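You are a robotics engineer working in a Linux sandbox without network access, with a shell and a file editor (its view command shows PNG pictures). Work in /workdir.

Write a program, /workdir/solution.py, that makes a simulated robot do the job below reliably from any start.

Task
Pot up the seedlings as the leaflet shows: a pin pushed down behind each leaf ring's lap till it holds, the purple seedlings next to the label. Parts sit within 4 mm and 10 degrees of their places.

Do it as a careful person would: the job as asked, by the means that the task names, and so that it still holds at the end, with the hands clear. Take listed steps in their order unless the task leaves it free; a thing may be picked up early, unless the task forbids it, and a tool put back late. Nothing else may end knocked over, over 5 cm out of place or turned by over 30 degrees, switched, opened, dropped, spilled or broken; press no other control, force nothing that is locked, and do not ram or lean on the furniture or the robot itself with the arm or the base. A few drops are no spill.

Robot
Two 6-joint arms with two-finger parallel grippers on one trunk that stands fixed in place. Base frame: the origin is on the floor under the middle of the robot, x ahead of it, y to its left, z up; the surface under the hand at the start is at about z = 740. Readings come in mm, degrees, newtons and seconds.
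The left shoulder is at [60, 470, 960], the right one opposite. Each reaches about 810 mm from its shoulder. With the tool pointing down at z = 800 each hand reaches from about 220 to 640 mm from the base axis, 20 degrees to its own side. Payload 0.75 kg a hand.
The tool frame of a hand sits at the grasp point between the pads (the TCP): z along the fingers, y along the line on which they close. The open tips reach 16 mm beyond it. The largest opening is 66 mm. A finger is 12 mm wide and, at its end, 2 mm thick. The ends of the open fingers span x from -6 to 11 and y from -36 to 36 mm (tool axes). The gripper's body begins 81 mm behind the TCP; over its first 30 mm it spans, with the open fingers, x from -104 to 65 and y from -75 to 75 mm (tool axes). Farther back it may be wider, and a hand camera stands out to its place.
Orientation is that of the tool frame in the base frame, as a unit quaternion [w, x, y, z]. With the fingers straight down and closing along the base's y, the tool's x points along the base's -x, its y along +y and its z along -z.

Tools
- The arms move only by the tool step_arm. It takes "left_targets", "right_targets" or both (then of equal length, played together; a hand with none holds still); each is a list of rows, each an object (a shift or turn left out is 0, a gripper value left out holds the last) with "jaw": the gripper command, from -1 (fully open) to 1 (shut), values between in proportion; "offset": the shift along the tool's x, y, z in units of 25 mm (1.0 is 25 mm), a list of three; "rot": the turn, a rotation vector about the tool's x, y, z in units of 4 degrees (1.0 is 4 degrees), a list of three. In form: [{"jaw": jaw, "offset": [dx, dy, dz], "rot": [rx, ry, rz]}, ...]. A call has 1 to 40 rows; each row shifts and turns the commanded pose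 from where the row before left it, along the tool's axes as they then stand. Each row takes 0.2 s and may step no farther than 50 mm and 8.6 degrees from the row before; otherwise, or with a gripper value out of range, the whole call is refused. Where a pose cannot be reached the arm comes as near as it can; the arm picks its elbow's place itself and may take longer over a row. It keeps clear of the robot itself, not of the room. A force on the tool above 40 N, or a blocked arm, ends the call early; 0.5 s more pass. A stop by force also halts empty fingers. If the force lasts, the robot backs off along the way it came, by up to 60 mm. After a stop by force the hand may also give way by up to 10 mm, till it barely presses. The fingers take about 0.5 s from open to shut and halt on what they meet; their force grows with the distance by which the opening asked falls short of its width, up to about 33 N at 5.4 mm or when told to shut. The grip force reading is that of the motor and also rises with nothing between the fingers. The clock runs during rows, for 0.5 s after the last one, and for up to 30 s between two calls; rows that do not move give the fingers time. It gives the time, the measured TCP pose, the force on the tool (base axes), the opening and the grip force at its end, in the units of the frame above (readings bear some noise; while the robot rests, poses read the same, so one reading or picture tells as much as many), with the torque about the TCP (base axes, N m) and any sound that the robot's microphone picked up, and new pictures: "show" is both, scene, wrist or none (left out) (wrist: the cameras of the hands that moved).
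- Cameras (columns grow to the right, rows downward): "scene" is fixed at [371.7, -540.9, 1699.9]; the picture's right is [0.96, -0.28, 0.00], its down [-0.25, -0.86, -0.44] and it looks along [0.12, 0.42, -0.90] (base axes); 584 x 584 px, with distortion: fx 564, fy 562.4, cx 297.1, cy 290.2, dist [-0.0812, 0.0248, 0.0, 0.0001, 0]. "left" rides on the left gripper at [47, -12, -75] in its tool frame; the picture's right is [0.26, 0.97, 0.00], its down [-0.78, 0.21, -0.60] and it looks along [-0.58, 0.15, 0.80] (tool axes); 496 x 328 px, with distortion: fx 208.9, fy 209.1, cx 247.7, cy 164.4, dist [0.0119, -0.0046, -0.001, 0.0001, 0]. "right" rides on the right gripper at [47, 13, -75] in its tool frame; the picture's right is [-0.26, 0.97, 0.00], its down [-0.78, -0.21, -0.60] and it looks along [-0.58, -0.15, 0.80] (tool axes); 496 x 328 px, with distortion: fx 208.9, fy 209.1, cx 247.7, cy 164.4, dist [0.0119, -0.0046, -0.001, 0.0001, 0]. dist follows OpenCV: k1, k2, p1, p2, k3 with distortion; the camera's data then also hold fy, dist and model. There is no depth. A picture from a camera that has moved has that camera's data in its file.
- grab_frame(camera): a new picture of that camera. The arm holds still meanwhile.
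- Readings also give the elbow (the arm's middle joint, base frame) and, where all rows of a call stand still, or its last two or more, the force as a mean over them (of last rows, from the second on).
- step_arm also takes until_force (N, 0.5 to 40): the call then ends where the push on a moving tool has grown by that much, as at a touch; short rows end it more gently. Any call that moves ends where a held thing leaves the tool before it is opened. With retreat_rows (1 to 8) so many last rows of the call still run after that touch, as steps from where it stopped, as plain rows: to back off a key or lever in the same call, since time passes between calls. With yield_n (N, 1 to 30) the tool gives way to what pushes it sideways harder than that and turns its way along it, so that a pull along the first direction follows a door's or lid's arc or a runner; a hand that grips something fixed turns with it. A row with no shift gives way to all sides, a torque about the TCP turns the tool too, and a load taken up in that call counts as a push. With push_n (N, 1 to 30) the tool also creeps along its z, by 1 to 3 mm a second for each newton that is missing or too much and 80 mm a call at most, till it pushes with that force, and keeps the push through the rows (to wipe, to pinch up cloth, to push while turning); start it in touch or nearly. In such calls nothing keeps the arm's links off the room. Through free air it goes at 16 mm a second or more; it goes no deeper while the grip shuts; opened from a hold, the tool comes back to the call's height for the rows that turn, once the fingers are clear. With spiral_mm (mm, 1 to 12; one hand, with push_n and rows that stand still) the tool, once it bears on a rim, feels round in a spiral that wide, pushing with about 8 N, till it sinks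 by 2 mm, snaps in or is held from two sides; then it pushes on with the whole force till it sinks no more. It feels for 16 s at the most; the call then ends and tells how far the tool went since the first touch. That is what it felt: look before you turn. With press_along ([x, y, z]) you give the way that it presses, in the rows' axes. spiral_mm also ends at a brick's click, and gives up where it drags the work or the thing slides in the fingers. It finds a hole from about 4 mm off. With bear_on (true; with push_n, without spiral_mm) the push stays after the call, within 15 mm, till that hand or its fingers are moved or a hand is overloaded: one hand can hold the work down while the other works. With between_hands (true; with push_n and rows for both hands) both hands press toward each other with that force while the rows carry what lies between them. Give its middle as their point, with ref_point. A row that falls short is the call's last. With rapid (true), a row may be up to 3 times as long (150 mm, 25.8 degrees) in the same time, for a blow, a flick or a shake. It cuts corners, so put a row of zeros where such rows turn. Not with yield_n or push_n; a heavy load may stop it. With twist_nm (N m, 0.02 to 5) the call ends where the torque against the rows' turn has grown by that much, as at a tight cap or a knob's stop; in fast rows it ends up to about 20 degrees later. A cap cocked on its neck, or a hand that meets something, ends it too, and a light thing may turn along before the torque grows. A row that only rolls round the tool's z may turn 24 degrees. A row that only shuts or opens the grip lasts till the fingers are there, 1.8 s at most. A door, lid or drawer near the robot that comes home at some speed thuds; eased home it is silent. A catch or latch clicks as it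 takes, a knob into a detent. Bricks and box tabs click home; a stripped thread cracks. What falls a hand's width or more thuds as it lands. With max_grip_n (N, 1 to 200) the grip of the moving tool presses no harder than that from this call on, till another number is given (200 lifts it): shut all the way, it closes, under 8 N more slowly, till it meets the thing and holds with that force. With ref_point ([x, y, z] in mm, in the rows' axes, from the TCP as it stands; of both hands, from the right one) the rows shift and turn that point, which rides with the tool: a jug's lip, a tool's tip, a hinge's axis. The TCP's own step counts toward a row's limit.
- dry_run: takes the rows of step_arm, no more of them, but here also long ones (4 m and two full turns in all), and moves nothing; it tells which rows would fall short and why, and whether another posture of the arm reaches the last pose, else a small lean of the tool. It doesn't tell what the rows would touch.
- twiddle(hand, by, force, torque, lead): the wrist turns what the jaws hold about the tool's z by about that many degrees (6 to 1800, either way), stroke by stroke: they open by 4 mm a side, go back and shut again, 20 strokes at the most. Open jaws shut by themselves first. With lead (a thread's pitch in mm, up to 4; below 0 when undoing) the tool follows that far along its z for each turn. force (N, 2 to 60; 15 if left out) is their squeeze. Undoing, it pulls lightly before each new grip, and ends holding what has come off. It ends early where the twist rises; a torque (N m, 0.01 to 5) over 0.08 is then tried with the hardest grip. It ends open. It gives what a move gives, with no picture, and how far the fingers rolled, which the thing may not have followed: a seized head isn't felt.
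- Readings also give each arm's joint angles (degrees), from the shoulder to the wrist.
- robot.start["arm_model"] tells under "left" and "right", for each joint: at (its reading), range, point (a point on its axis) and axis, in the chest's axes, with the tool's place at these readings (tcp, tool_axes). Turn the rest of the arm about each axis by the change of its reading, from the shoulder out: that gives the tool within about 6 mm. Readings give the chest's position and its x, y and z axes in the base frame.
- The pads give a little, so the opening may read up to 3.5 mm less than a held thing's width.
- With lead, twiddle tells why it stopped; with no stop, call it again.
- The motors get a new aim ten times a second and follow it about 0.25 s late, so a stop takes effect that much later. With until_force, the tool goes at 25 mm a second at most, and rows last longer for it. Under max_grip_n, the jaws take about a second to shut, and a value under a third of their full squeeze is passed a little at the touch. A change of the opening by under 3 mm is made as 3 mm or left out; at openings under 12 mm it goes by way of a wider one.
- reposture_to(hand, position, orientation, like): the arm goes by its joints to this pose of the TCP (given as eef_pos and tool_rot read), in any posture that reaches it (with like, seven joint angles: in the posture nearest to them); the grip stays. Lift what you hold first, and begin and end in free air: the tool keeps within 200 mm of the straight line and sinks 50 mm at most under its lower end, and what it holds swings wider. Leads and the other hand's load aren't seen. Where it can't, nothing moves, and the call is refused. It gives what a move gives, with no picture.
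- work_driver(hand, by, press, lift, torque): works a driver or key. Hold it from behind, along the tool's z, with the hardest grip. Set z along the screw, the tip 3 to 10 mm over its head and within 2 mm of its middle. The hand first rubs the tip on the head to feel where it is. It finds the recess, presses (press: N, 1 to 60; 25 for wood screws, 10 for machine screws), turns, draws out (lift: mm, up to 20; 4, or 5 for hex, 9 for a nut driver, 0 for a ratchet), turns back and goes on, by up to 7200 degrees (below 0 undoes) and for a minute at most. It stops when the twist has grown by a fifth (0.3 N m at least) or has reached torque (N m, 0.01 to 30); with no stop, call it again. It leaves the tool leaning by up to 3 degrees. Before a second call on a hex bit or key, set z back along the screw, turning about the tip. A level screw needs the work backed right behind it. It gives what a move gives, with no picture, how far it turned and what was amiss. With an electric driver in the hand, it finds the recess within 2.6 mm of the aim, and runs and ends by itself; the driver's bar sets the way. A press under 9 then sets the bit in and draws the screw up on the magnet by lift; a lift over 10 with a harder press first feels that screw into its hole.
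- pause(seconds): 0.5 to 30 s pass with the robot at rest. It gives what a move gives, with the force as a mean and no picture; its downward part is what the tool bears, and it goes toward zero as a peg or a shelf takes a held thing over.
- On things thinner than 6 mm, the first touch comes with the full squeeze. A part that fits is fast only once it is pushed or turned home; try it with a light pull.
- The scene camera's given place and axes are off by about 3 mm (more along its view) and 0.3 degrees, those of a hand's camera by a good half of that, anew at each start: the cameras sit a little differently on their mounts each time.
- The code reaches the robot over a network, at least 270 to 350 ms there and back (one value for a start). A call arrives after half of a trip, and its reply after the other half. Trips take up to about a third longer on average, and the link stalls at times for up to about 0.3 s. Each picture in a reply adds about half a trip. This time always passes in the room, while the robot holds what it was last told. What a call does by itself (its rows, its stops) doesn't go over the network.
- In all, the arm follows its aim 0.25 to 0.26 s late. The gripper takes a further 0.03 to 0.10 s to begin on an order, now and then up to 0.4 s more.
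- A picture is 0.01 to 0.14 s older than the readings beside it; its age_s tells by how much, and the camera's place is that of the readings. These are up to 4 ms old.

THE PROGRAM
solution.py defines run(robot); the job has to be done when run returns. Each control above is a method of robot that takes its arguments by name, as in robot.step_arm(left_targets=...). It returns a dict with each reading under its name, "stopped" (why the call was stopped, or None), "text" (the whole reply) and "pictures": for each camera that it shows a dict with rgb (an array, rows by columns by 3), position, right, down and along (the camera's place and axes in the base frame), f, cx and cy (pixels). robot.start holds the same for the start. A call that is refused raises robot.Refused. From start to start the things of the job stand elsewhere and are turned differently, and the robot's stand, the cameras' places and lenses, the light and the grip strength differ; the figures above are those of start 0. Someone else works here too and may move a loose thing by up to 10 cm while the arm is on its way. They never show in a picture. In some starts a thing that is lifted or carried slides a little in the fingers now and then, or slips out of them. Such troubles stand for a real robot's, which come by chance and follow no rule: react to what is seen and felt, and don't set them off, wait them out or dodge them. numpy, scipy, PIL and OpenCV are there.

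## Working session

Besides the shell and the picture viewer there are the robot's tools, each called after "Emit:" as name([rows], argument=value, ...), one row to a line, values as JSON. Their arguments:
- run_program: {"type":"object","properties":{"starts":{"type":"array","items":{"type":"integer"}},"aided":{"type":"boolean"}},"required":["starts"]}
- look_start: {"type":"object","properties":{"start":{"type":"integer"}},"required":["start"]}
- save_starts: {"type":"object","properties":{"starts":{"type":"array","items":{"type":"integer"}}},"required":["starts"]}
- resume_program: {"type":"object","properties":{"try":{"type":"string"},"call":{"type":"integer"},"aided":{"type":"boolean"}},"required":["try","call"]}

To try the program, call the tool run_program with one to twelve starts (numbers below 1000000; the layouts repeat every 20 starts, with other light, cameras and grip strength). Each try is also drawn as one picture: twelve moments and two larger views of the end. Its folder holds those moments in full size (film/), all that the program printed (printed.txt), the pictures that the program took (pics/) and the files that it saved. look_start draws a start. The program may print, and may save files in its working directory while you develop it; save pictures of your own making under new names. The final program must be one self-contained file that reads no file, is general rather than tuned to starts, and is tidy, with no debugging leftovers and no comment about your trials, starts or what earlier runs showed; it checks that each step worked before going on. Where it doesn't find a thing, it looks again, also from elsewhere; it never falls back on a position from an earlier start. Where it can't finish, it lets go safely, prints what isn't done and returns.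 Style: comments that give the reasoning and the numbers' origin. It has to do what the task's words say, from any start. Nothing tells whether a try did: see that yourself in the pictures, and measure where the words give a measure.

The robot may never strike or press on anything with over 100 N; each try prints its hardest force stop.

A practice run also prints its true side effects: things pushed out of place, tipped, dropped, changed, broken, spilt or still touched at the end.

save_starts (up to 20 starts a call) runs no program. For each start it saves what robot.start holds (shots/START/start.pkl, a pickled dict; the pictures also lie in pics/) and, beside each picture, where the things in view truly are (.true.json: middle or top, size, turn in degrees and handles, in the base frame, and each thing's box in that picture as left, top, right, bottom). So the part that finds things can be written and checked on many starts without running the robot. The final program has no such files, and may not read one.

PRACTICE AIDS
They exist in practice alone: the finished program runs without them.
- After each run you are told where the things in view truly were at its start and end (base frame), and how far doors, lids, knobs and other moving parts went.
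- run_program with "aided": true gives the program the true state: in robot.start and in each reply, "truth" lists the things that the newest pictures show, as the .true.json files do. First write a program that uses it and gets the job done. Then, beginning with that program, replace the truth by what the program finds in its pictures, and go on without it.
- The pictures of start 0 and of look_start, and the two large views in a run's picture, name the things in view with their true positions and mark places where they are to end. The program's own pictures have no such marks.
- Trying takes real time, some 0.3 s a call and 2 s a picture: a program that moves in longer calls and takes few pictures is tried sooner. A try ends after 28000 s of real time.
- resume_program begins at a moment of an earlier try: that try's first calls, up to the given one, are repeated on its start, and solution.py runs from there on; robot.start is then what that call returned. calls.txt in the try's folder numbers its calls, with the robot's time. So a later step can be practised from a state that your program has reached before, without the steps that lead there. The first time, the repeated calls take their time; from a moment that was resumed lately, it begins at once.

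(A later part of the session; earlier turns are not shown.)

```bash
cd /workdir && cat src/s8*.py
```

```text
# ---------------------------------------------------------------------------
# The job
# ---------------------------------------------------------------------------
CLEAR = 870.0  # from this height of the TCP the empty fingers clear leaves, label and card
MOST_TWIST = 7.0  # the task's 10 degrees, less what a fit may err
WORK_YAW = -180.0  # the tray's label side toward the right arm, its front toward the left


def view_pose(arm, target, facing, lean, height):
    """A hand pose whose camera sees the target above the fingers, where nothing hides it."""
    axes = attitude(facing, lean)
    eye_height = height + (axes @ arm.mount)[2]
    eye = at(target - heading(facing) * (eye_height - target[2]) * np.tan(np.radians(lean + 16)), eye_height)
    return arm.within_reach(eye - axes @ arm.mount, axes), axes


def look_at(arm, target, twist=0.0, lean=5.0, height=900.0):
    """Take a picture of a place; `twist` turns the hand away from the arm's own direction."""
    target = np.asarray(target, float)
    clear = max(CLEAR, arm.held.CARRY if arm.held else 0)
    view = arm.travel(*view_pose(arm, target, arm.facing(target) + twist, lean, height), clear, look=True)
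    if arm.held:
        arm.held.carried(view.tool).hide(view)
    return view


def holds(arm, places, lean):
    """The ways to hold a part with that lean, in the hand's frame, that leave the arm room at all its places."""
    part = places[0]
    for facing in places[-1].FACINGS:
        axes = attitude(facing, lean).T
        held = part.put(part.IN_HAND - axes @ part.PIVOT, axes)
        if all(arm.slack(*place.raised(up).hand_pose(held)) > 0 for place in places for up in (0, 50)):
            yield held


def plan_grip(arm, *places):
    """The most upright of those holds, or None."""
    return next((held for lean in range(0, places[0].MOST_LEAN + 1, 2) for held in holds(arm, places, lean)), None)


def ring_seat(socket):
    """Where a ring belongs in the tray's frame: its lap faces the front."""
    return Ring(SOCKETS[socket] + (SEAT + Ring.HEIGHT) * UP, np.eye(3))


def seedling_seat(socket):
    return Seedling(SOCKETS[socket] + (SEAT + Seedling.HEIGHT) * UP, np.eye(3), "purple" if socket < 3 else "green", True)


@contextlib.contextmanager
def squeezing(arm):
    """Hold a ring from outside for a while, with about 1.5 N. Squashed twice as far, the leaf would stay bent."""
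    arm.jaws(2 * Ring.RADIUS - 3.2, 4, 7)
    try:
        yield
    finally:
        arm.jaws(2 * Ring.RADIUS + 0.5, 4, 3)  # freed all at once, it would jump aside


def park(arm):
    arm.travel(arm.shoulder + [250, 0, 10], DOWN, 930)


class Job:
    def __init__(self, robot):
        self.left, self.right = Arm(robot, "left"), Arm(robot, "right")
        self.tray = self.goal = self.mat = None  # the tray's pose, where it is best worked on, and the mat
        self.seated = {}  # what sits in the tray, by kind and socket, in the tray's frame
        self.loose = []  # parts that were seen elsewhere
        self.upside_down = []  # rings that show no lap from any side, and are left until last
        self.board = BOARD  # height of the rings' and pins' board as the left arm reads it
        self.board_pose, self.holder = None, 0  # that board, and the holder whose pin is next
        self.failures = collections.Counter()  # of each step
        self.inspected = False

    # -- getting one's bearings --

    def find_tray(self, arm, yaw=None):
        """Look for the tray from high up, from one place after another."""
        middle = np.array([470.0, 40.0, PLATE]) if self.tray is None else at(self.tray, PLATE)
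        for dx, dy, twist in (0, 0, 0), (0, 0, 40), (-70, 70, -40), (-70, -70, 0), (60, 70, 20), (60, -70, -20):
            view = look_at(arm, middle + [dx, dy, 0], twist, 12, 970)
            fit = search_tray(view, yaw)
            if fit:
                return view, fit
        raise Trouble("the tray is not seen")

    def get_bearings(self, arm):
        """Calibrate an arm and its camera on the tray. Returns the pictures taken."""
        side = np.sign(arm.shoulder[1])
        for _ in range(3):
            view, fit = self.find_tray(arm)
            tray = fit.values[:3]
            # Each joint's offset shows only if the views differ in that joint.
            views = [view] + [look_at(arm, at(tray, PLATE), side * twist, lean, height) for twist, lean, height in (
                (-55, 15, 900), (-20, 30, 880), (0, 0, 870), (35, 15, 870), (75, 25, 900), (60, 0, 930))]
            boards = [look_at(arm, at(tray + [-40, side * reach, 0], PLATE), twist, 0, 960)
                      for reach, twist in ((200, 0), (330, 0))]
            calibrate_mount(arm, views + boards)
            for _ in range(2):  # the second round starts from better guesses
                sightings = []
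                for view in views:
                    view.correct()
                    fit = fit_tray(view, tray, rough=True) or search_tray(view)
                    if fit:
                        fit.values[2] = tray[2] + wrap(fit.values[2] - tray[2])
                        sightings.append((view, fit))
                        tray, misses = calibrate(arm, sightings)
            if len(sightings) >= 5 and np.sort(misses)[-2] < 6:
                self.tray = tray
                for view in views + boards:
                    view.correct()
                return views + boards
        raise Trouble(f"the {arm.side} camera's pictures of the tray do not agree")

    def track_tray(self, view, *also):
        """Update the tray's pose from a picture, where parts may be in the way. Returns how far it has moved, or None."""
        view, parts = copy.copy(view), [*map(self.on_tray, (*self.seated.values(), *also)), *self.loose]
        for hides_rims in True, False:  # the rings hide the collars, but their rims serve as well
            unhidden, view.free = view.free, view.free.copy()
            for part in parts:
                if isinstance(part, Ring) != hides_rims:
                    part.hide(view)
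        rims = [Curve(ring.point(Ring.RIM), view.light, "line", 5, unhidden)
                for ring in self.seated.values() if isinstance(ring, Ring)]
        fit = fit_tray(view, self.tray, marks=rims) or search_tray(view, self.tray[2])
        if not fit:
            return None
        before, self.tray = self.tray, fit.values[:3]
        return float(np.linalg.norm(corners(self.tray) - corners(before), axis=1).max())

    def on_tray(self, body):
        """A body that is given in the tray's frame, in the base frame."""
        return body.carried(Body(at(self.tray, 0), about_z(self.tray[2])))

    def in_tray(self, body):
        return body.within(Body(at(self.tray, 0), about_z(self.tray[2])))

    def over_tray(self, points, margin=0):
        return (np.abs(self.in_tray(Body(points, np.eye(3))).place)[..., :2] < TRAY_HALF + margin).all(-1)

    def see_tray(self, arm):
        """Go and look at the whole tray. Returns how far it has moved."""
        moved = self.track_tray(look_at(arm, at(self.tray, PLATE), 0, 10, 930))
        if moved is None:
            self.tray, moved = self.find_tray(arm, self.tray[2])[1].values[:3], np.inf
        return moved

    # -- step 1: the tray --

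    def work_place(self):
        """Where on the mat the left hand reaches all collars, and the right one the slot, most upright."""
        middles, outline = self.mat.places(90), corners((0, 0, WORK_YAW))
        edge = np.concatenate([np.linspace(a, b, 8) for a, b in zip(outline, np.roll(outline, 1, 0))])
        # Beside its near corner on the right, a seedling must have room to be passed from hand to hand.
        passing = placed([90, TRAY_HALF[1] + 24, 0], (0, 0, WORK_YAW))
        middles = middles[(self.mat.room(middles[:, None] + edge).min(1) > 10) & (self.mat.room(middles + passing) > 36)]
        if not len(middles):
            raise Trouble("there is no room for the tray on the mat")
        sockets = middles[:, None] + placed(SOCKETS, (0, 0, WORK_YAW))
        left = self.left.lean_for(sockets, self.left.facing(middles.mean(0))).max(1)
        right = self.right.lean_for(middles + placed(SLOT, (0, 0, WORK_YAW)), WORK_YAW + 270)
        # Pins want an upright hand more than the label does.
        effort = np.maximum(left, (right - 12) / 2) + 0.01 * middles[:, 0]
        return np.r_[middles[effort.argmin(), :2], WORK_YAW]

    def handles(self):
        """The places between two empty collars, and the hand's facings there, in the tray's frame."""
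        return [((SOCKETS[a] + SOCKETS[b]) / 2, bearing(SOCKETS[a] - SOCKETS[b]) + side)
                for a, b in ((1, 4), (4, 5), (1, 2), (3, 4), (0, 1), (2, 5)) for side in (90, -90)
                if ("ring", a) not in self.seated and ("ring", b) not in self.seated]

    def tray_within(self, leeway):
        """Whether the tray is near enough to its work place, or can't be dragged any more."""
        return self.goal is not None and (not self.handles() or max(
            apart(self.goal, self.tray) / 16, abs(wrap(self.goal[2] - self.tray[2])) / 7) < leeway)

    def pull_tray(self):
        """Draw a tray that is too far off toward the mat's middle, the shut fingers hooked into its nearest collar."""
        arm, way = self.left, unit(at(self.mat.middle, 0) - at(self.tray, 0))
        empty = [place for socket, place in enumerate(placed(SOCKETS, self.tray)) if ("ring", socket) not in self.seated]
        collar = at(min(empty, key=lambda place: apart(place, arm.shoulder)), SEAT + 4)
        lean = arm.lean_for(collar, arm.facing(collar))
        if lean > 45:  # the gripper's body would come down on the tray
            raise Trouble("the tray is out of reach")
        axes = attitude(arm.facing(collar), lean)
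        arm.travel(collar + 40 * UP - axes @ TIP, axes, CLEAR)
        try:
            arm.jaws(0)
            for shift in 0 * way, 80 * way, 70 * way, 70 * way + 40 * UP:  # it leaves the collar's wall before it rises
                arm.move(collar + shift - axes @ TIP, axes, 8, free=False)
        finally:
            arm.opening = OPEN

    def drag_tray(self, goals):
        """Slide the tray through some poses, a finger hooked into each of two neighbouring collars.

        A single round collar would twist in the fingers.
        """
        arm = self.left

        def hand_path(between, facing, lean, rows_each):
            poses = [self.tray]
            for goal in goals:
                change = np.r_[(goal - poses[-1])[:2], wrap(goal[2] - poses[-1][2])]
                rows = rows_each * max(np.linalg.norm(change[:2]) / 10, abs(change[2]) / 3)
                poses += list(poses[-1] + np.outer(eased(rows), change))
            turned = [attitude(pose[2] + facing, lean) for pose in poses]
            return [(at(placed(between, pose), PLATE + 3) - axes @ TIP, axes) for pose, axes in zip(poses, turned)]

        plan = next(((*handle, lean) for lean in range(0, 40, 4) for handle in self.handles()
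                     if all(arm.slack(*pose) > 1 for pose in hand_path(*handle, lean, 0.1))), None)
        if plan is None:
            self.pull_tray()
            return
        place, axes = hand_path(*plan, 0)[0]
        moved = self.track_tray(arm.travel(place + 55 * UP, axes, CLEAR, look=True))
        if moved is None or moved > 15:
            return
        path = hand_path(*plan, 1)
        arm.move(*path[0], step=8)
        try:
            arm.jaws(0, 20, 8)
            if abs(arm.width - 31) < 4:  # the collars' bores are 30 mm apart
                arm.follow([arm.joints_for(*pose) for pose in path[1:]], free=False)
                self.tray = goals[-1]
        finally:
            arm.jaws(OPEN)

    def seat_tray(self, _):
        """Bring the tray within reach. It is turned where the mat has most room."""
        if self.mat:
            self.see_tray(self.left)
        else:
            views = self.get_bearings(self.right)
            park(self.right)
            self.mat = Mat(self.get_bearings(self.left) + views, self.tray)
        goal = self.goal = self.work_place()
        roomy = self.mat.places(min(self.mat.room_map.max() - 3, np.hypot(*TRAY_HALF) + 18))
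        middle = roomy[np.linalg.norm(roomy[:, :2] - goal[:2], axis=1).argmin(), :2]
        for _ in range(8):
            if self.tray_within(1):
                return
            twist = abs(wrap(goal[2] - self.tray[2]))
            self.drag_tray([goal] if twist < 15 else [np.r_[middle, self.tray[2]], np.r_[middle, goal[2]]])
            self.see_tray(self.left)
        raise Trouble("the tray does not follow the hand")
```

```bash
cd /workdir && cat src/s2*.py src/s6*.py
```

```text
# ---------------------------------------------------------------------------
# The arms
# ---------------------------------------------------------------------------
OPEN = 66.0  # largest opening
SHUT = 0.5  # a smaller reading means empty fingers; on a pin it is 1.2
TIP = np.array([4.0, 0.0, 15.0])  # middle of the fingers' ends in the tool frame
TIP_CORNERS = np.array([[-6.0, 0.0, 16.0], [11.0, 0.0, 16.0]])  # as the robot's description gives them

# Friction holds each joint (base, shoulder, elbow, forearm, wrist, roll) anywhere in a band
# about its command, and the arm's weight shifts that band. These are the leads of the command
# that keep a joint going backward and forward, as small test steps show them with the hand
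# 500 mm out. They are refined from the readings while the arm works.
LEADS = np.array([[-0.27, -1.90, -1.00, -0.15, -0.17, -0.35], [0.23, -0.29, -0.20, 0.15, 0.07, 0.15]])
SMALLEST_STEP = np.array([0.04, 0.04, 0.08, 0.04, 0.03, 0.1])  # under 0.5 mm at the tool
STIFFNESS = 2400.0  # of shoulder and elbow, in N mm per degree, as measured against the tray
EASY_REACH = 580.0  # of the wrist from the shoulder, with the elbow still bent by 30 degrees


def eased(rows):
    """Shares of a way for each row, slower at both ends."""
    t = np.linspace(0, 1, int(1.2 * rows) + 2)[1:]
    return t - np.sin(2 * np.pi * t) / (4 * np.pi)


class Arm:
    """One arm: kinematics, moves that make up for the joints' friction, pictures.

    Poses given to and returned by its methods are true ones: the motors' readings
    corrected by `error` (an offset for each joint and a shift), which `calibrate`
    finds from pictures of the tray.
    """

    def __init__(self, robot, side):
        self.robot, self.side = robot, side
        model = robot.start["arm_model"][side]
        points = np.array(model["point"])
        self.shoulder = points[1] + robot.start["chest position"]
        self.upper = np.linalg.norm(points[3] - points[1])
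        self.fore = np.linalg.norm(points[5] - points[3])
        self.hand = np.linalg.norm(model["tcp"] - points[5])
        self.error = np.zeros(9)
        self.leads, self.doubt = LEADS.copy(), np.full(6, 0.1)
        self.opening, self.snapped, self.astray = OPEN, False, True
        self.held = self.source = None  # the part in the hand: in the tool frame, and where it came from
        self.grip = None  # the tool's pose when it took that part
        self.lost_at = None  # where a part may have been left behind
        self.read(robot.start)
        self.command = self.joints.copy()
        picture, (place, axes) = robot.start["pictures"][side], self.forward(self.joints)
        self.mount_axes = axes.T @ camera_axes(picture)
        self.mount = axes.T @ (picture["position"] - place)

    # -- kinematics: a base turn, two links and a wrist whose three axes meet --

    def forward(self, q):
        a, b = np.radians([q[1], q[1] + q[2]])
        out = self.upper * np.sin(a) + self.fore * np.sin(b)
        high = self.upper * np.cos(a) + self.fore * np.cos(b)
        axes = about_z(q[0]) @ about_y(q[1] + q[2]) @ about_z(q[3]) @ about_y(q[4]) @ about_z(q[5])
        return self.shoulder + out * heading(q[0]) + high * UP + self.hand * axes[:, 2], axes

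    def inverse(self, place, axes):
        wrist = place - self.hand * axes[:, 2] - self.shoulder
        cosine = (wrist @ wrist - self.upper ** 2 - self.fore ** 2) / (2 * self.upper * self.fore)
        bend = np.arccos(np.clip(cosine, -1, 1))
        lift = np.arctan2(np.hypot(*wrist[:2]), wrist[2]) - np.arctan2(
            self.fore * np.sin(bend), self.upper + self.fore * np.cos(bend))
        m = (about_z(bearing(wrist)) @ about_y(np.degrees(lift + bend))).T @ axes
        return np.r_[bearing(wrist), np.degrees([
            lift, bend, np.arctan2(m[1, 2], m[0, 2]), np.arccos(np.clip(m[2, 2], -1, 1)),
            np.arctan2(m[2, 1], -m[2, 0])])]

    def slack(self, place, axes):
        """Degrees left before the arm is too stretched, folded or twisted to work well.

        The shoulder ends at 81 degrees from upright and the roll at 175; a straight
        elbow or wrist is singular.
        """
        q = self.joints_for(place, axes)
        return min(77 - q[1], (q[2] - 34) / 2, 150 - q[2], (q[4] - 18) / 2, 118 - q[4],
                   (75 - abs(q[3])) / 2, (165 - abs(q[5])) / 2)

    # -- readings --

    def read(self, reply):
        self.reply = reply
        w, *v = unit(np.array(reply[self.side + "_tool_rot"]))
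        axes = turn(unit(np.array(v)) * 2 * np.degrees(np.arctan2(np.linalg.norm(v), w)))
        self.joints = self.inverse(np.array(reply[self.side + "_eef_pos"]), axes)
        self.width = reply[self.side + "_width"]
        self.snapped |= "snap" in reply["text"]

    def pose_at(self, joints, error=None):
        error = self.error if error is None else error
        place, axes = self.forward(joints + error[:6])
        return place + error[6:], axes

    def joints_for(self, place, axes):
        return self.inverse(place - self.error[6:], axes) - self.error[:6]

    @property
    def place(self):
        return self.pose_at(self.joints)[0]

    @property
    def axes(self):
        return self.pose_at(self.joints)[1]

    @property
    def tool(self):
        return Body(*self.pose_at(self.joints))

    def point(self, in_tool):
        return self.tool.point(in_tool)

    # -- moving --

    def rows_for(self, commands):
        """Rows of step_arm for joint commands, and for each row the number of commands before it."""
        rows, done, (place, axes) = [], [], self.forward(self.command)
        jaw = float(np.clip(1 - 2 * self.opening / OPEN, -1, 1))
        for index, q in enumerate(commands):
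            next_place, next_axes = self.forward(q)
            shift, spin = next_place - place, turn_of(axes.T @ next_axes)
            parts = int(max(np.linalg.norm(shift) / 48, np.linalg.norm(spin) / 8.3)) + 1
            for _ in range(parts):
                rows.append({"jaw": jaw, "offset": (axes.T @ shift / parts / 25).round(6).tolist(),
                             "rot": (spin / parts / 4).round(6).tolist()})
                done.append(index)
                axes = axes @ turn(spin / parts)
            place, axes = next_place, next_axes
        return rows, done

    def send(self, commands, look=False, **options):
        """Play joint commands. Returns the picture at their end, if asked for."""
        while len(commands):
            rows, done = self.rows_for(commands)
            count = len(commands) if len(rows) <= 40 else done[40]
            shown = {"show": "wrist"} if look and count == len(commands) else {}
            targets = [row for row, index in zip(rows, done) if index < count]
            self.read(self.robot.step_arm(**{self.side + "_targets": targets}, **shown, **options))
            self.command, stopped = np.array(commands[count - 1], float), self.reply["stopped"]
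            if stopped or "out of reach" in self.reply["text"]:
                # The rest of the rows was dropped, and the arm is now told to stay where it is.
                self.command = self.joints + np.minimum(self.lead(self.joints, 1), 0)  # it has sagged since
                self.doubt, self.astray = self.doubt + 0.1, True
                if "left the tool" not in (stopped or ""):
                    raise Trouble(f"the {self.side} arm stopped: {stopped or 'out of reach'}")
                # Something soft that gives in the grip may set this stop off, too. So the place is
                # noted, the move goes on, and the next picture tells whether the thing is gone.
                self.lost_at = self.place
                row = re.search(r"row (\d+)", stopped)
                count = min(done[int(row.group(1)) - 1] if row else count, len(commands) - 1)
            commands = commands[count:]
        return View(self) if look else None

    def lead(self, q, way):
        """How far the command must lie ahead of joints that go one way (-1, 1) or are to rest (0)."""
        place, axes = self.forward(q)
        load = apart(place - 0.7 * self.hand * axes[:, 2], self.shoulder) / 500  # on the shoulder
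        return (self.leads.mean(0) + way * (self.leads[1] - self.leads[0]) / 2) * [1, load, 1, 1, 1, 1]

    def follow(self, path, look=False, free=True):
        """Lead the joints along a path, and leave them in the middle of their bands, where they don't creep.

        Unless the hand may bear on something (`free` false), the lag that is left at the
        end teaches where the bands lie.
        """
        commands, start, last, way = [], self.joints, self.joints, np.zeros(6)
        for q in path:
            moves = np.abs(q - last) > SMALLEST_STEP
            way, last = np.where(moves, np.sign(q - last), way), np.where(moves, q, last)
            commands.append(last + self.lead(last, way))
        view = self.send(commands + commands[-1:] * 2 + [last + self.lead(last, 0)], look)
        if free:
            # A Kalman filter on each band's place; a single move ends about 0.15 degrees off by chance.
            self.doubt += 0.001 + 0.0002 * np.abs(last - start).max()
            short = np.clip(last - self.joints, -1, 1)
            gain = self.doubt / (self.doubt + 0.15 ** 2) * ((way != 0) | (np.abs(short) > 0.2))
            self.doubt *= 1 - gain
            usual = LEADS[1] - LEADS[0]
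            width = np.clip(self.leads[1] - self.leads[0] + 0.1 * way * np.clip(short, -0.2, 0.2), 0.6 * usual, 2 * usual)
            self.leads = self.leads.mean(0) + gain * short + np.outer([-0.5, 0.5], width)
        return view

    def reposture(self, place, axes):
        """Go to a pose in free air by the robot's own planner, after which the command is known exactly."""
        q = self.joints_for(place, axes)
        q = q + self.lead(q, 0)
        place, axes = self.forward(q)
        half_turn = np.radians(turn_of(axes)) / 2
        angle = np.linalg.norm(half_turn)
        try:
            self.read(self.robot.reposture_to(
                hand=self.side, position=place.tolist(), orientation=[np.cos(angle), *(np.sin(angle) * unit(half_turn))]))
            self.command, self.leads = q, self.leads - self.leads.mean(0) + LEADS.mean(0)
        except self.robot.Refused:
            pass  # nothing has moved, and `follow` learns the lag in time
        self.doubt, self.astray = self.doubt + 0.02, False

    def straight(self, start, end, step):
        """Joint angles along a straight line between two poses, at about `step` mm a row."""
        spin = turn_of(end[1] @ start[1].T)
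        rows = max(np.linalg.norm(end[0] - start[0]) / step, np.linalg.norm(spin) / min(5.0, step / 2))
        return [self.joints_for(start[0] + s * (end[0] - start[0]), turn(s * spin) @ start[1]) for s in eased(rows)]

    def move(self, place, axes=None, step=15.0, look=False, free=True):
        end = place, self.axes if axes is None else axes
        return self.follow(self.straight((self.place, self.axes), end, step), look, free)

    def within_reach(self, place, axes):
        """The place, drawn toward the shoulder as far as the arm needs it."""
        back = unit(at(self.shoulder - place, 0))
        return next((place + d * back for d in range(0, 300, 4) if self.joints_for(place + d * back, axes)[2] > 20), place)

    def travel(self, place, axes, height, look=False):
        """Up to `height`, across and down again.

        Across it goes joint by joint, which never winds the wrist past its stop and bows
        upward, not downward.
        """
        stops = [(self.place, self.axes)]
        for p, a in stops[0], (place, axes):
            stops.append((self.within_reach(at(p, max(height, p[2])), a), a))
        if self.astray and height:  # after a stop the command is known only roughly
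            self.move(*stops[1])
            self.reposture(*stops[1])
            stops[0] = stops[1]
        first, last = (self.joints_for(*stop) for stop in stops[1:])
        rows = max(np.linalg.norm(stops[2][0] - stops[1][0]) / 30, np.abs(last - first).max() / 6)
        return self.follow(self.straight(*stops[:2], 20) + [first + s * (last - first) for s in eased(rows)]
                           + self.straight(stops[2], (place, axes), 15), look)

    def lean_for(self, points, facing):
        """The least lean with which the tool reaches points near the table, facing that way."""
        offset = (np.asarray(points) - self.shoulder)[..., :2]
        along = offset @ heading(facing)[:2]
        room = along ** 2 - (offset ** 2).sum(-1) + EASY_REACH ** 2
        needed = np.where(room > 0, along - np.sqrt(np.abs(room)), np.inf)
        return np.degrees(np.arcsin(np.clip(needed / self.hand, 0, 1)))

    def facing(self, point):
        return bearing(point - self.shoulder)

    def jacobian(self, in_tool):
        """Shift of a point of the tool per degree of each joint."""
        def where(q):
            place, axes = self.pose_at(q)
            return place + axes @ in_tool
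        return np.array([(where(self.joints + d) - where(self.joints)) / 0.01 for d in np.eye(6) * 0.01]).T

    def nudge(self, shift, in_tool, look=False, free=True):
        """Shift a point of the tool by a millimetre or two.

        The big joints stick and slip in steps of 1 to 2 mm, the wrist's in steps of a
        third of that. So the wrist does all sideways work and the shoulder the height.
        """
        used, rows = ([1, 3, 4], 3) if shift[2] else ([3, 4], 2)
        change = np.zeros(6)
        change[used] = np.linalg.solve(self.jacobian(in_tool)[:rows, used], shift[:rows])
        return self.follow([self.joints + change], look, free)

    def trim(self, in_tool, target, within=0.7, height=2.0, tries=6):
        """Take out what friction has left of a move, going by the readings."""
        for _ in range(tries):
            miss = target - self.point(in_tool)
            miss[2] *= abs(miss[2]) > height
            if np.linalg.norm(miss) < within or self.astray:
                break
            if np.linalg.norm(miss) < 6:
                self.nudge(miss, in_tool)
            else:
                self.move(self.place + miss, step=3.0)

    def bring(self, in_tool, target, axes, within=0.7, step=10.0):
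        """Bring a point of the tool to a target."""
        self.move(target - axes @ in_tool, axes, step)
        self.trim(in_tool, target, within)

    def ease(self, in_tool, mouth, depth):
        """Let a point of the tool sink into a hole in the smallest steps that friction allows, lined up before each.

        1.2 N are a step of 2 or 3 mm in free air. It ends early where 3 N more don't move the
        point, or half of that at the hole's mouth, where it may stand on an edge.
        """
        target, load, enough = mouth - depth * UP, 1.2, 1.2
        for _ in range(25):
            above = self.point(in_tool)[2] - mouth[2]
            if above < -depth or load > enough + (1.5 if -2 < above < 3.5 else 3):
                break
            arc = self.jacobian(in_tool)[:, 1]  # the shoulder's arc leads inward, so each step starts farther out
            aim = target + 1.3 * arc / arc[2]
            self.trim(in_tool, aim, 0.7, np.inf, 3)
            height = self.point(in_tool)[2]
            self.bear(in_tool, aim, load)
            load, enough = (load, load) if self.point(in_tool)[2] < height - 0.8 else (load + 0.65, enough)

    def press(self, in_tool, target, most):
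        """Push a point of the tool down to a target, or until a snap is heard or it bears `most` newtons.

        Sending the tool deeper would not do: under load the shoulder lags behind and the wrist
        doesn't, which swings the tips out by half the lag. So the load is put on shoulder and
        elbow in small steps, and the wrist keeps the point over the target.
        """
        load, self.snapped = 0.0, False
        for _ in range(50):
            if self.snapped or load > most or self.point(in_tool)[2] < target[2]:
                break
            arc = self.jacobian(in_tool)[:, 1]
            self.bear(in_tool, target + arc / arc[2], 1.5 + 1.2 * load)
            load = max((self.command - self.joints - self.lead(self.joints, 1))[1] / self.give(in_tool)[1], 0)
        for rest in np.arange(load - 6, 0, -6):
            self.bear(in_tool, target, rest)

    def give(self, in_tool):
        """Degrees by which shoulder and elbow yield to each newton from below."""
        return -np.degrees(self.jacobian(in_tool)[2]) * [0, 1, 1, 0, 0, 0] / STIFFNESS

    def bear(self, in_tool, target, load):
        """Hold a point of the tool over a target, and bear down on it with a load."""
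        miss, change = (target - self.point(in_tool))[:2], np.zeros(6)
        if np.linalg.norm(miss) > 0.7:
            change[3:5] = np.linalg.solve(self.jacobian(in_tool)[:2, 3:5], miss)
        way = np.r_[0, 1, 0, np.clip(change[3:5] / 0.1, -1, 1), 0]
        command = self.joints + change + self.lead(self.joints, way) + load * self.give(in_tool)
        self.send([(self.command + command) / 2, command])

    def jaws(self, opening, force=200, rows=4):
        self.opening = opening
        self.send([self.command] * rows, max_grip_n=force)

    def look(self):
        return self.send([self.command], look=True)


class Pin(Part):
    """Its frame lies at its blunt end, z up along it."""

    NAME, HEIGHT, RADIUS, PERIOD = "pin", 40.0, 1.5, 1
    IN_HAND = np.array([4.0, 0.0, 7.0])  # the pads hold its last 9 mm; 18 stay above the ring
    FACINGS = (165, 150, 135)  # the lap beside it, so the camera sees best where the pocket is narrow
    OPENING, GRIP, CARRY = 24.0, (0.0, 200), 865.0  # to be pushed home, it needs the hardest grip
    LOOK, HOVERS = 35.0, (54.0, 30.0)
    DEPTH = 22.0  # of its point under the ring's rim when it snaps in

    def hulls(self):
        return [self.point(np.r_[circle((0, 0, 0), 2, 6), circle((0, 0, -self.HEIGHT), 2, 6)])]

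    def streak(self, view, images, tops, along):
        """For the pin with its blunt end at each of some places: how far it stands out from both sides, that far along it."""
        points = (tops - np.multiply.outer(along, self.axes[:, 2])[:, None])
        side = 3.2 * unit(np.cross(self.axes[:, 2], points - view.eye))
        profiles = np.array([view.read(image, [points, points + side, points - side]) for image in images])
        return (profiles[:, 0] - profiles[:, 1:].max(1)).max(0)

    def fit(self, view):
        """The pin in its holder, or None: a streak that is brighter or yellower than wood, and ends at the right height."""
        images = [cv2.GaussianBlur(view.rgb @ np.float32(mix), (0, 0), 0.5) / view.around
                  for mix in ([0.2, 0.2, 0.2], [0.65, 0.35, -0.8])]
        tops = view.plan(view.light, self.place, self.place[2], 9, 0.5)[2].reshape(-1, 3)
        shaft, beyond = (self.streak(view, images, tops, along) for along in (np.linspace(1, 15, 6), [-3, -6]))
        score = (shaft.mean(0) - beyond.clip(0).mean(0)) * view.sees(tops)
        return self.put(tops[score.argmax()], self.axes) if score.max() > 5 else None  # bare wood gives 3, a pin 9 or more

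    def locate(self, view, gripped=False):
        return self.fit_held(view) if gripped else self.fit(view)

    def fit_held(self, view):
        """The pin in the hand, from where its streak ends and the outline there. None if it isn't seen.

        One picture can't tell how far it sticks out, so that is taken as it was.
        """
        held = self.within(view.tool)
        image = 0.7 * view.warmth - 0.6 * view.greenness + 0.4 * view.light  # pale orange against tray, mat and leaf

        def body(values):
            top = held.place + [0, values[2] - held.place[1], 0]
            up = unit(top - [*values[:2], held.foot[2]])
            front = unit(np.cross(held.axes[:, 1], up))
            return held.put(top, np.c_[front, np.cross(up, front), up]).carried(view.tool)

        def outline(values):
            pin, curves = body(values), []
            side = unit(np.cross(pin.axes[:, 2], pin.place - view.eye))
            for sign, kind in (-1, "rise"), (1, "fall"):
                shaft, neck, point = (pin.foot + up * pin.axes[:, 2] + sign * radius * side
                                      for up, radius in ((20, self.RADIUS), (7, self.RADIUS), (0, 0.2)))
                curves += [Curve(line(a, b, 8), image, kind, 8, view.whole) for a, b in ((shaft, neck), (neck, point))]
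            return curves

        # Light and shade change along the pin, so any clear streak counts the same.
        feet = np.array([[x, y, held.foot[2]] for x in np.arange(-6, 22, 0.5) for y in np.arange(-3, 3.1, 0.5)])
        tops = view.tool.point(feet - held.foot + held.place)
        shaft, beyond = (np.tanh(self.streak(view, [image], tops, self.HEIGHT + along).clip(0) / 30).mean(0)
                         for along in (np.linspace(-13, -3, 5), np.linspace(1, 9, 5)))
        x, y, _ = feet[(shaft - beyond).argmax()]
        fit = Fit(view, outline, [x, y, y], [1, 1, 1], (2, 1.5, 1.5))
        pin = body(fit.values)
        pin.match = fit
        return pin if fit.share > 0.5 and (shaft - beyond).max() > 0.4 else None

    def shows(self, view, first, last):
        """Whether the stretch between two distances from its blunt end is seen, within 2 mm of this pose."""
        tops = view.plan(view.light, self.place, self.place[2], 2, 0.5)[2].reshape(-1, 3)
        return self.streak(view, [view.orange()], tops, np.linspace(first, last, 6)).mean(0).max() > 40

    @classmethod
    def bearing_in(cls, ring, view):
        """How many degrees from the ring's pocket a pin rises above its rim; 0 if none is seen."""
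        angles = np.arange(-30, 31)
        mouths = ring.point([about_z(angle) @ ring.POCKET for angle in angles])
        score = cls(ring.place, ring.axes).streak(view, [view.orange()], mouths, [0, -2, -4, -6]).mean(0)
        return angles[score.argmax()] if score.max() > 30 else 0
```

```bash
cd /workdir && cat src/s7*.py; cat tmp/post.py; ls runs | tail -20
```

```text
def leaf_outline(centre, half_axes, slopes):
    flat = circle((0, 0, 0), 1, 20)[:, :2] * half_axes
    return centre + np.c_[flat, flat @ slopes]


class Seedling(Part):
    """Its frame lies on top of its plug, the big leaves along y and the small one toward x."""

    NAME, HEIGHT, RADII, PERIOD = "seedling", 40.0, (13.7, 16.35), 360  # the plug tapers toward its foot
    IN_HAND = np.array([3.5, 0.0, 7.5])  # the tips reach 9 mm down the plug
    FACINGS = (90, -90, 75, 105, -75, -105, 60, 120, -60, -120)  # the fingers pass between the big leaves
    OPENING, GRIP, CARRY = 48.0, (0.0, 6), 892.0  # the soft plug gives by 4 mm at that
    LOOK, HOVERS = 62.0, (62.0, 42.0)
    LEAVES = (leaf_outline((0, 14.8, 33.7), (8.3, 9), (0, 0.28)), leaf_outline((0, -15, 34.3), (8, 9), (0, -0.34)),
              leaf_outline((5.6, 1.8, 35.2), (3.4, 4.7), (1.5, 0.3)))

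    def __init__(self, place, axes, colour, potted=False):
        super().__init__(place, axes)
        self.colour, self.potted = colour, potted
        if potted:  # a ring covers all but 6 mm of the plug, for the camera and for the fingers
            self.IN_HAND = self.IN_HAND + 4 * UP
            # From the tray's front, the camera also sees the ring's lap.
            self.FACINGS = [facing for facing in self.FACINGS if facing > 0]

    def hulls(self):
        plug = np.r_[circle((0, 0, -self.HEIGHT), self.RADII[0], 16), circle((0, 0, 0), self.RADII[1], 16)]
        return [self.point(plug), self.point(np.concatenate([*self.LEAVES, [[0, 0, 0]]]))]

    def plug_outline(self, eye):
        """The plug's outline as seen from a place, in its own frame, counterclockwise."""
        (low, high), foot, eye = self.RADII, np.array([0, 0, -self.HEIGHT]), self.local(eye)
        near = bearing(eye)
        half = np.degrees(np.arccos(min((high + (high - low) * eye[2] / self.HEIGHT) / np.hypot(*eye[:2]), 1)))
        top = arc((0, 0, 0), high, near + 180, 175 - half, 30)
        if half < 25:
            return [top]
        bottom = arc(foot, low, near, half, 14)
        return [top, line(top[-1], bottom[0], 6), bottom, line(bottom[-1], top[0], 6)]

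    def fit(self, view, spread=(8, 8, 3, 1, 1, 20), reaches=(9, 6, 4, 2.5, 2), gripped=False, loose=False):
        """The seedling as the outlines of its big leaves and its plug show it, or None."""
        spread = (8, 8, 8, 12, 12, 20) if loose else spread
        tint, plug = view.tint(self.colour), self.plug_outline(view.eye)
        plug = plug[:1] if self.potted else plug
        # The plug is darker than wood, and redder than mat, tray or ring.
        on_wood = view.read(view.wood(), self.point(np.concatenate(plug) * [1.4, 1.4, 1])).mean() > 0.4
        soil = 1.5 * view.greenness + view.light * on_wood
        bare = view.free * (cv2.dilate(tint, np.ones((5, 5))) < 10)
        front = view.whole if gripped else None  # the leaves are then in front of the fingers

        def outline(values):
            shaped = [self.moved(values).squashed(points, view, values[6] / 30) for points in (*self.LEAVES[:2], *plug)]
            return ([Curve(points, tint, "fall", 6, front) for points in shaped[:2]]
                    + [Curve(points, soil, "rise", 6, bare) for points in shaped[2:]])

        squash, doubt = (31 - view.width, 1.5) if gripped else (0.0, 0.01)
        fit = Fit(view, outline, np.r_[np.zeros(6), squash], [*spread, doubt], reaches)
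        seedling = self.moved(fit.values)
        seedling.match, (plug_share, plug_seen) = fit, fit.share_of(2, 2 + len(plug))
        leafy = all((view.read(tint, seedling.point((leaf + leaf.mean(0)) / 2)) > 5).mean() > 0.5 for leaf in self.LEAVES[:2])
        return seedling if leafy and fit.share_of(0, 2)[0] > 0.25 and plug_share * plug_seen >= 8 else None

    def fit_held(self, view):
        return self.fit(view, (3, 3, 3, 3, 3, 4), gripped=True)

    def small_leaf(self, view):
        return view.read(view.tint(self.colour), self.point((self.LEAVES[2] + self.LEAVES[2].mean(0)) / 2)).mean()

    @classmethod
    def search(cls, view, centre, half, level=BOARD):
        """Upright seedlings round a place: two leaves of one colour, 30 mm apart."""
        found, yaws = [], np.arange(0, 180, 10)
        x, y = np.meshgrid(*[np.arange(-15, 16) * 2.0] * 2, indexing="ij")
        for colour in "green", "purple":
            leafy, seen, grid = view.plan((view.tint(colour) > 12).astype(np.float32), centre, level + 74, half, 2.0)
            scores = []
            for c, s, _ in map(heading, yaws):
                off = np.hypot(c * x + s * y, np.abs(c * y - s * x) - 15)
                scores.append(local_mean(leafy, seen, off < 7, 0.9) - local_mean(leafy, seen, (off > 11) & (off < 15), 0.5))
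            for k, i, j in peaks(np.where(np.array(scores) > 0.45, scores, np.nan), 6, (37, 15, 15)):
                seedling = cls(at(grid[i, j], level + cls.HEIGHT), about_z(yaws[k]), colour).fit(view, reaches=(5, 3, 2))
                if seedling and seedling.match.share > 0.45:  # overexposed, the label's plate looks green, too
                    found.append(max(seedling, seedling.upright(180), key=lambda way: way.small_leaf(view)))
        return cls.distinct(found)


class Label(Part):
    """Its frame lies in the middle of its upper edge, x along the plate. Both faces are alike."""

    NAME, HEIGHT, PERIOD, MOST_LEAN = "label", 82.0, 180, 50
    # Held by the middle of its plate, its point stays in the picture even if the hand leans far.
    IN_HAND, PIVOT = np.array([2.5, 0.0, 9.0]), -14 * UP
    FACINGS = (90,)  # held by its edges, so that the hand may lean as far as the reach asks for
    OPENING, GRIP, CARRY = OPEN, (0.0, 6), 930.0
    LOOK = 40.0
    SIDE = np.array([[0, 0, -82], [2, 0, -82], [7.1, 0, -74], [7.1, 0, -58], [7.1, 0, -31.7], [27.7, 0, -31.7], [27.7, 0, 0]])
    OUTLINE = np.r_[SIDE, SIDE[::-1] * [-1, 1, 1]]

    def hulls(self):
        pieces = self.OUTLINE[5:9], self.OUTLINE[np.abs(self.OUTLINE[:, 0]) < 8]  # plate and stem
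        return [self.point([p + [0, y, 0] for p in piece for y in (-1, 1)]) for piece in pieces]

    def fit(self, view, spread=(8, 8, 3, 2, 2, 15), reaches=(10, 7, 4, 2.5, 2), gripped=False, loose=False):
        spread = (8, 8, 8, 15, 15, 15) if loose else spread
        tint, eye, edges = view.tint("yellow"), self.local(view.eye), []
        shown = self.OUTLINE if gripped else self.OUTLINE[3:-3]  # a holder or the slot hides its end
        for a, b in zip(shown, shown[1:]):
            # Of an edge that is turned toward the camera, the far face makes the outline.
            far = np.cross([0, 1, 0], b - a) @ (eye - a) > 0
            edges.append(line(a, b, 8 if np.linalg.norm(b - a) > 5 else 2) + [0, np.sign(eye[1]) * (-1.2 if far else 1.2), 0])

        def outline(values):
            return [Curve(self.moved(values).point(edge), tint, "fall" if eye[1] < 0 else "rise", 8) for edge in edges]

        fit = Fit(view, outline, np.zeros(6), spread, reaches)
        label = self.moved(fit.values)
        label.match = fit
        return label if fit.share > 0.7 and fit.hit.sum() > 24 else None

    def fit_held(self, view):
        return self.fit(view, (3, 3, 3, 6, 6, 3), gripped=True)

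    def seen_from(self, place):
        """The same label, with its y pointing away from a place."""
        return self.upright(180 * (self.axes[:, 1] @ (self.place - place) < 0))

    @classmethod
    def search(cls, view, centre, half, level=BOARD):
        """The upright label: a yellow patch, and the pose near it that covers it best."""
        # Unlike wood and leaves, it has as much red as green, also where it is overexposed.
        yellow = (view.tint("yellow") - np.abs(view.greenness - view.grey(view.greenness)) > 15) & (view.free > 0)
        _, patches, stats, middles = cv2.connectedComponentsWithStats(yellow.astype(np.uint8))
        found = []
        for index in 1 + np.nonzero(stats[1:, cv2.CC_STAT_AREA] > 120)[0]:
            top = at(view.on_level(middles[index], level + cls.HEIGHT - 21), level + cls.HEIGHT)

            def overlap(label):
                plate, stem = (view.silhouette(hull) for hull in label.hulls())
                return ((plate | stem) & (patches == index)).sum() / ((plate | stem) | (patches == index)).sum()

            if apart(top, centre) < half:
                found.append(max((cls(top, about_z(yaw)) for yaw in range(0, 180, 6)), key=overlap).fit(view))
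        return cls.distinct(found)


seat=Pin(Ring.POCKET + (Pin.HEIGHT - Pin.DEPTH) * UP, np.eye(3))
def score(pin,view,a,b):
    tops=view.plan(view.light,pin.place,pin.place[2],2,0.5)[2].reshape(-1,3)
    return round(float(pin.streak(view,[view.orange()],tops,np.linspace(a,b,6)).mean(0).max()))
def ring_in(v,near):
    r=Ring(at(near,788),about_z(-179));r=r.fit(v,lap_known=True) or r.locate(v);return r
for run in ['094_start102']+['084_start%d'%k for k in range(100,110)]+['095_start%d'%k for k in range(110,120)]:
    N=sorted(int(f.split('/')[-1][:3]) for f in glob.glob(f'runs/{run}/pics/*_left.png'))
    z={n:json.load(open(f'runs/{run}/pics/{n:03d}_left.json'))['position'][2] for n in N}
    sel=[N[i+1] for i in range(3,len(N)-1) if z[N[i-3]]-10>z[N[i-2]]>z[N[i-1]]+2>z[N[i]]+6 and z[N[i]]<900 and N[i-2]==N[i-3]+1 and N[i+1]==N[i]+2]
    out=[]
    for n in sel:
        v=raw(run,n,width=24);r=ring_in(v,v.tool.place-[0,21,0])
        out.append(r and (score(seat.carried(r),v,3,16),score(seat.carried(r.upright(40)),v,3,16)))
    print(run[-3:],out)
085_start94
086_start90
087_start96
088_start98
089_start90
090_start98
091_start98
092_start96
093_start96
094_start102
095_start110
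095_start111
095_start112
095_start113
095_start114
095_start115
095_start116
095_start117
095_start118
095_start119
```

```bash
cd /workdir && cat runs/095_start110/printed.txt; sed -n '415,430p;485,505p' runs/095_start110/calls.txt; ls runs/095_start110; cat dev/mk.sh; cat dev/seg.sh; cat dev/at.sh; ls dev
```

```text
pin 2: the pin has missed the gap behind the lap
seedling 3: the seedling is not seen where it was set down
seedling 3: no seedling is seen
seedling 3: the left arm stopped: out of reach
seedling 3: the left arm stopped: out of reach
seedling 3: the left arm stopped: out of reach
seedling 3: the left arm stopped: out of reach
Giving up: the left arm stopped: out of reach
Not done: seedling 3, seedling 4, seedling 5, seedling 6, label 1, last look 1
415 971.2 s step_arm
416 974.6 s step_arm
417 979.0 s step_arm
418 981.3 s step_arm
419 983.3 s step_arm
420 984.9 s step_arm
421 986.5 s step_arm
422 988.1 s step_arm
423 991.9 s step_arm
424 993.5 s step_arm
425 995.0 s step_arm
426 996.6 s step_arm
427 998.2 s step_arm
428 1000.8 s step_arm
429 1007.2 s step_arm
430 1010.2 s step_arm
calls.txt
film
film.png
pics
printed.txt
solution.py
#!/bin/sh
cd /workdir; cat src/s*.py > solution.py; [ -n "$1" ] && cat dev/dbg.py dev/$1.py >> solution.py; python3 -m py_compile solution.py && echo built
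#!/bin/sh
# dev/seg.sh run from-regex nlines [width] [exclude]
cd /workdir; grep -Ev "${5:-^  view}" runs/$1/dbg.txt | sed 's/array//g;s/np.float64//g;s/np\.//g' | awk "/$2/{f=1} f" | cut -c1-${4:-150} | head -$3
#!/bin/sh
# dev/at.sh run name -> call number of the checkpoint
cd /workdir; for r in $1; do t=$(grep "CHECKPOINT $2" runs/$r/dbg.txt | tail -1 | sed 's/.*t=//'); echo $r $(grep " $t s" runs/$r/calls.txt); done
at.sh
dbg.py
e1.py
e10.py
e11.py
e12.py
e13.py
e14.py
e2.py
e20.py
e21.py
e22.py
e23.py
e24.py
e25.py
e26.py
e27.py
e28.py
e29.py
e3.py
e30.py
e31.py
e32.py
e4.py
e5.py
e6.py
e7.py
e8.py
e9.py
jam.py
kin.py
laps.py
last.sh
lib0.py
mk.sh
mont.py
off.py
pics.py
pins.py
pinv.py
plot.py
seg.sh
state.py
sub.py
t.sh
trayfit.py
vis0.py
yaws.py
```

```bash
cd /workdir && for r in runs/095_start11* runs/084_start10*; do echo "== $r"; cat $r/printed.txt | head -12; done
```

```text
== runs/095_start110
pin 2: the pin has missed the gap behind the lap
seedling 3: the seedling is not seen where it was set down
seedling 3: no seedling is seen
seedling 3: the left arm stopped: out of reach
seedling 3: the left arm stopped: out of reach
seedling 3: the left arm stopped: out of reach
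seedling 3: the left arm stopped: out of reach
Giving up: the left arm stopped: out of reach
Not done: seedling 3, seedling 4, seedling 5, seedling 6, label 1, last look 1
== runs/095_start111
All six seedlings are potted up, and the label is in.
== runs/095_start112
ring 2: the ring is no longer in the hand
ring 4: the fingers have missed the ring
ring 4: the ring is no longer where it was
pin 6: the pin does not stand in its ring
Giving up: the pin does not stand in its ring
Not done: pin 6, seedling 1, seedling 2, seedling 3, seedling 4, seedling 5, seedling 6, label 1, last look 1
== runs/095_start113
ring 1: the ring is no longer where it was
pin 5: the pin has missed the gap behind the lap
All six seedlings are potted up, and the label is in.
== runs/095_start114
All six seedlings are potted up, and the label is in.
== runs/095_start115
All six seedlings are potted up, and the label is in.
== runs/095_start116
ring 1: the ring is no longer in the hand
All six seedlings are potted up, and the label is in.
== runs/095_start117
All six seedlings are potted up, and the label is in.
== runs/095_start118
ring 4: the ring is no longer in the hand
All six seedlings are potted up, and the label is in.
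== runs/095_start119
All six seedlings are potted up, and the label is in.
== runs/084_start100
All six seedlings are potted up, and the label is in.
== runs/084_start101
ring 4: the ring is no longer in the hand
pin 5: the ring sits 1.2 mm and 7 degrees off
All six seedlings are potted up, and the label is in.
== runs/084_start102
ring 3: the ring is no longer in the hand
ring 6: no ring is seen
ring 6: no ring is seen
ring 6: no ring is seen
ring 6: no ring is seen
ring 6: no ring is seen
ring 6: no ring is seen
Giving up: no ring is seen
Not done: ring 6, pin 1, pin 2, pin 3, pin 4, pin 5, pin 6, seedling 1, seedling 2, seedling 3, seedling 4, seedling 5, seedling 6, label 1, last look 1
== runs/084_start103
All six seedlings are potted up, and the label is in.
== runs/084_start104
All six seedlings are potted up, and the label is in.
== runs/084_start105
All six seedlings are potted up, and the label is in.
== runs/084_start106
All six seedlings are potted up, and the label is in.
== runs/084_start107
ring 3: the fingers have missed the ring
ring 3: the ring is no longer where it was
All six seedlings are potted up, and the label is in.
== runs/084_start108
seedling 2: the seedling is out of the left arm's reach
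seedling 2: the seedling is out of the left arm's reach
seedling 4: the seedling is out of the left arm's reach
All six seedlings are potted up, and the label is in.
== runs/084_start109
ring 1: the ring is no longer in the hand
ring 4: the ring is no longer in the hand
pin 3: the ring sits 1.0 mm and 15 degrees off
All six seedlings are potted up, and the label is in.
```

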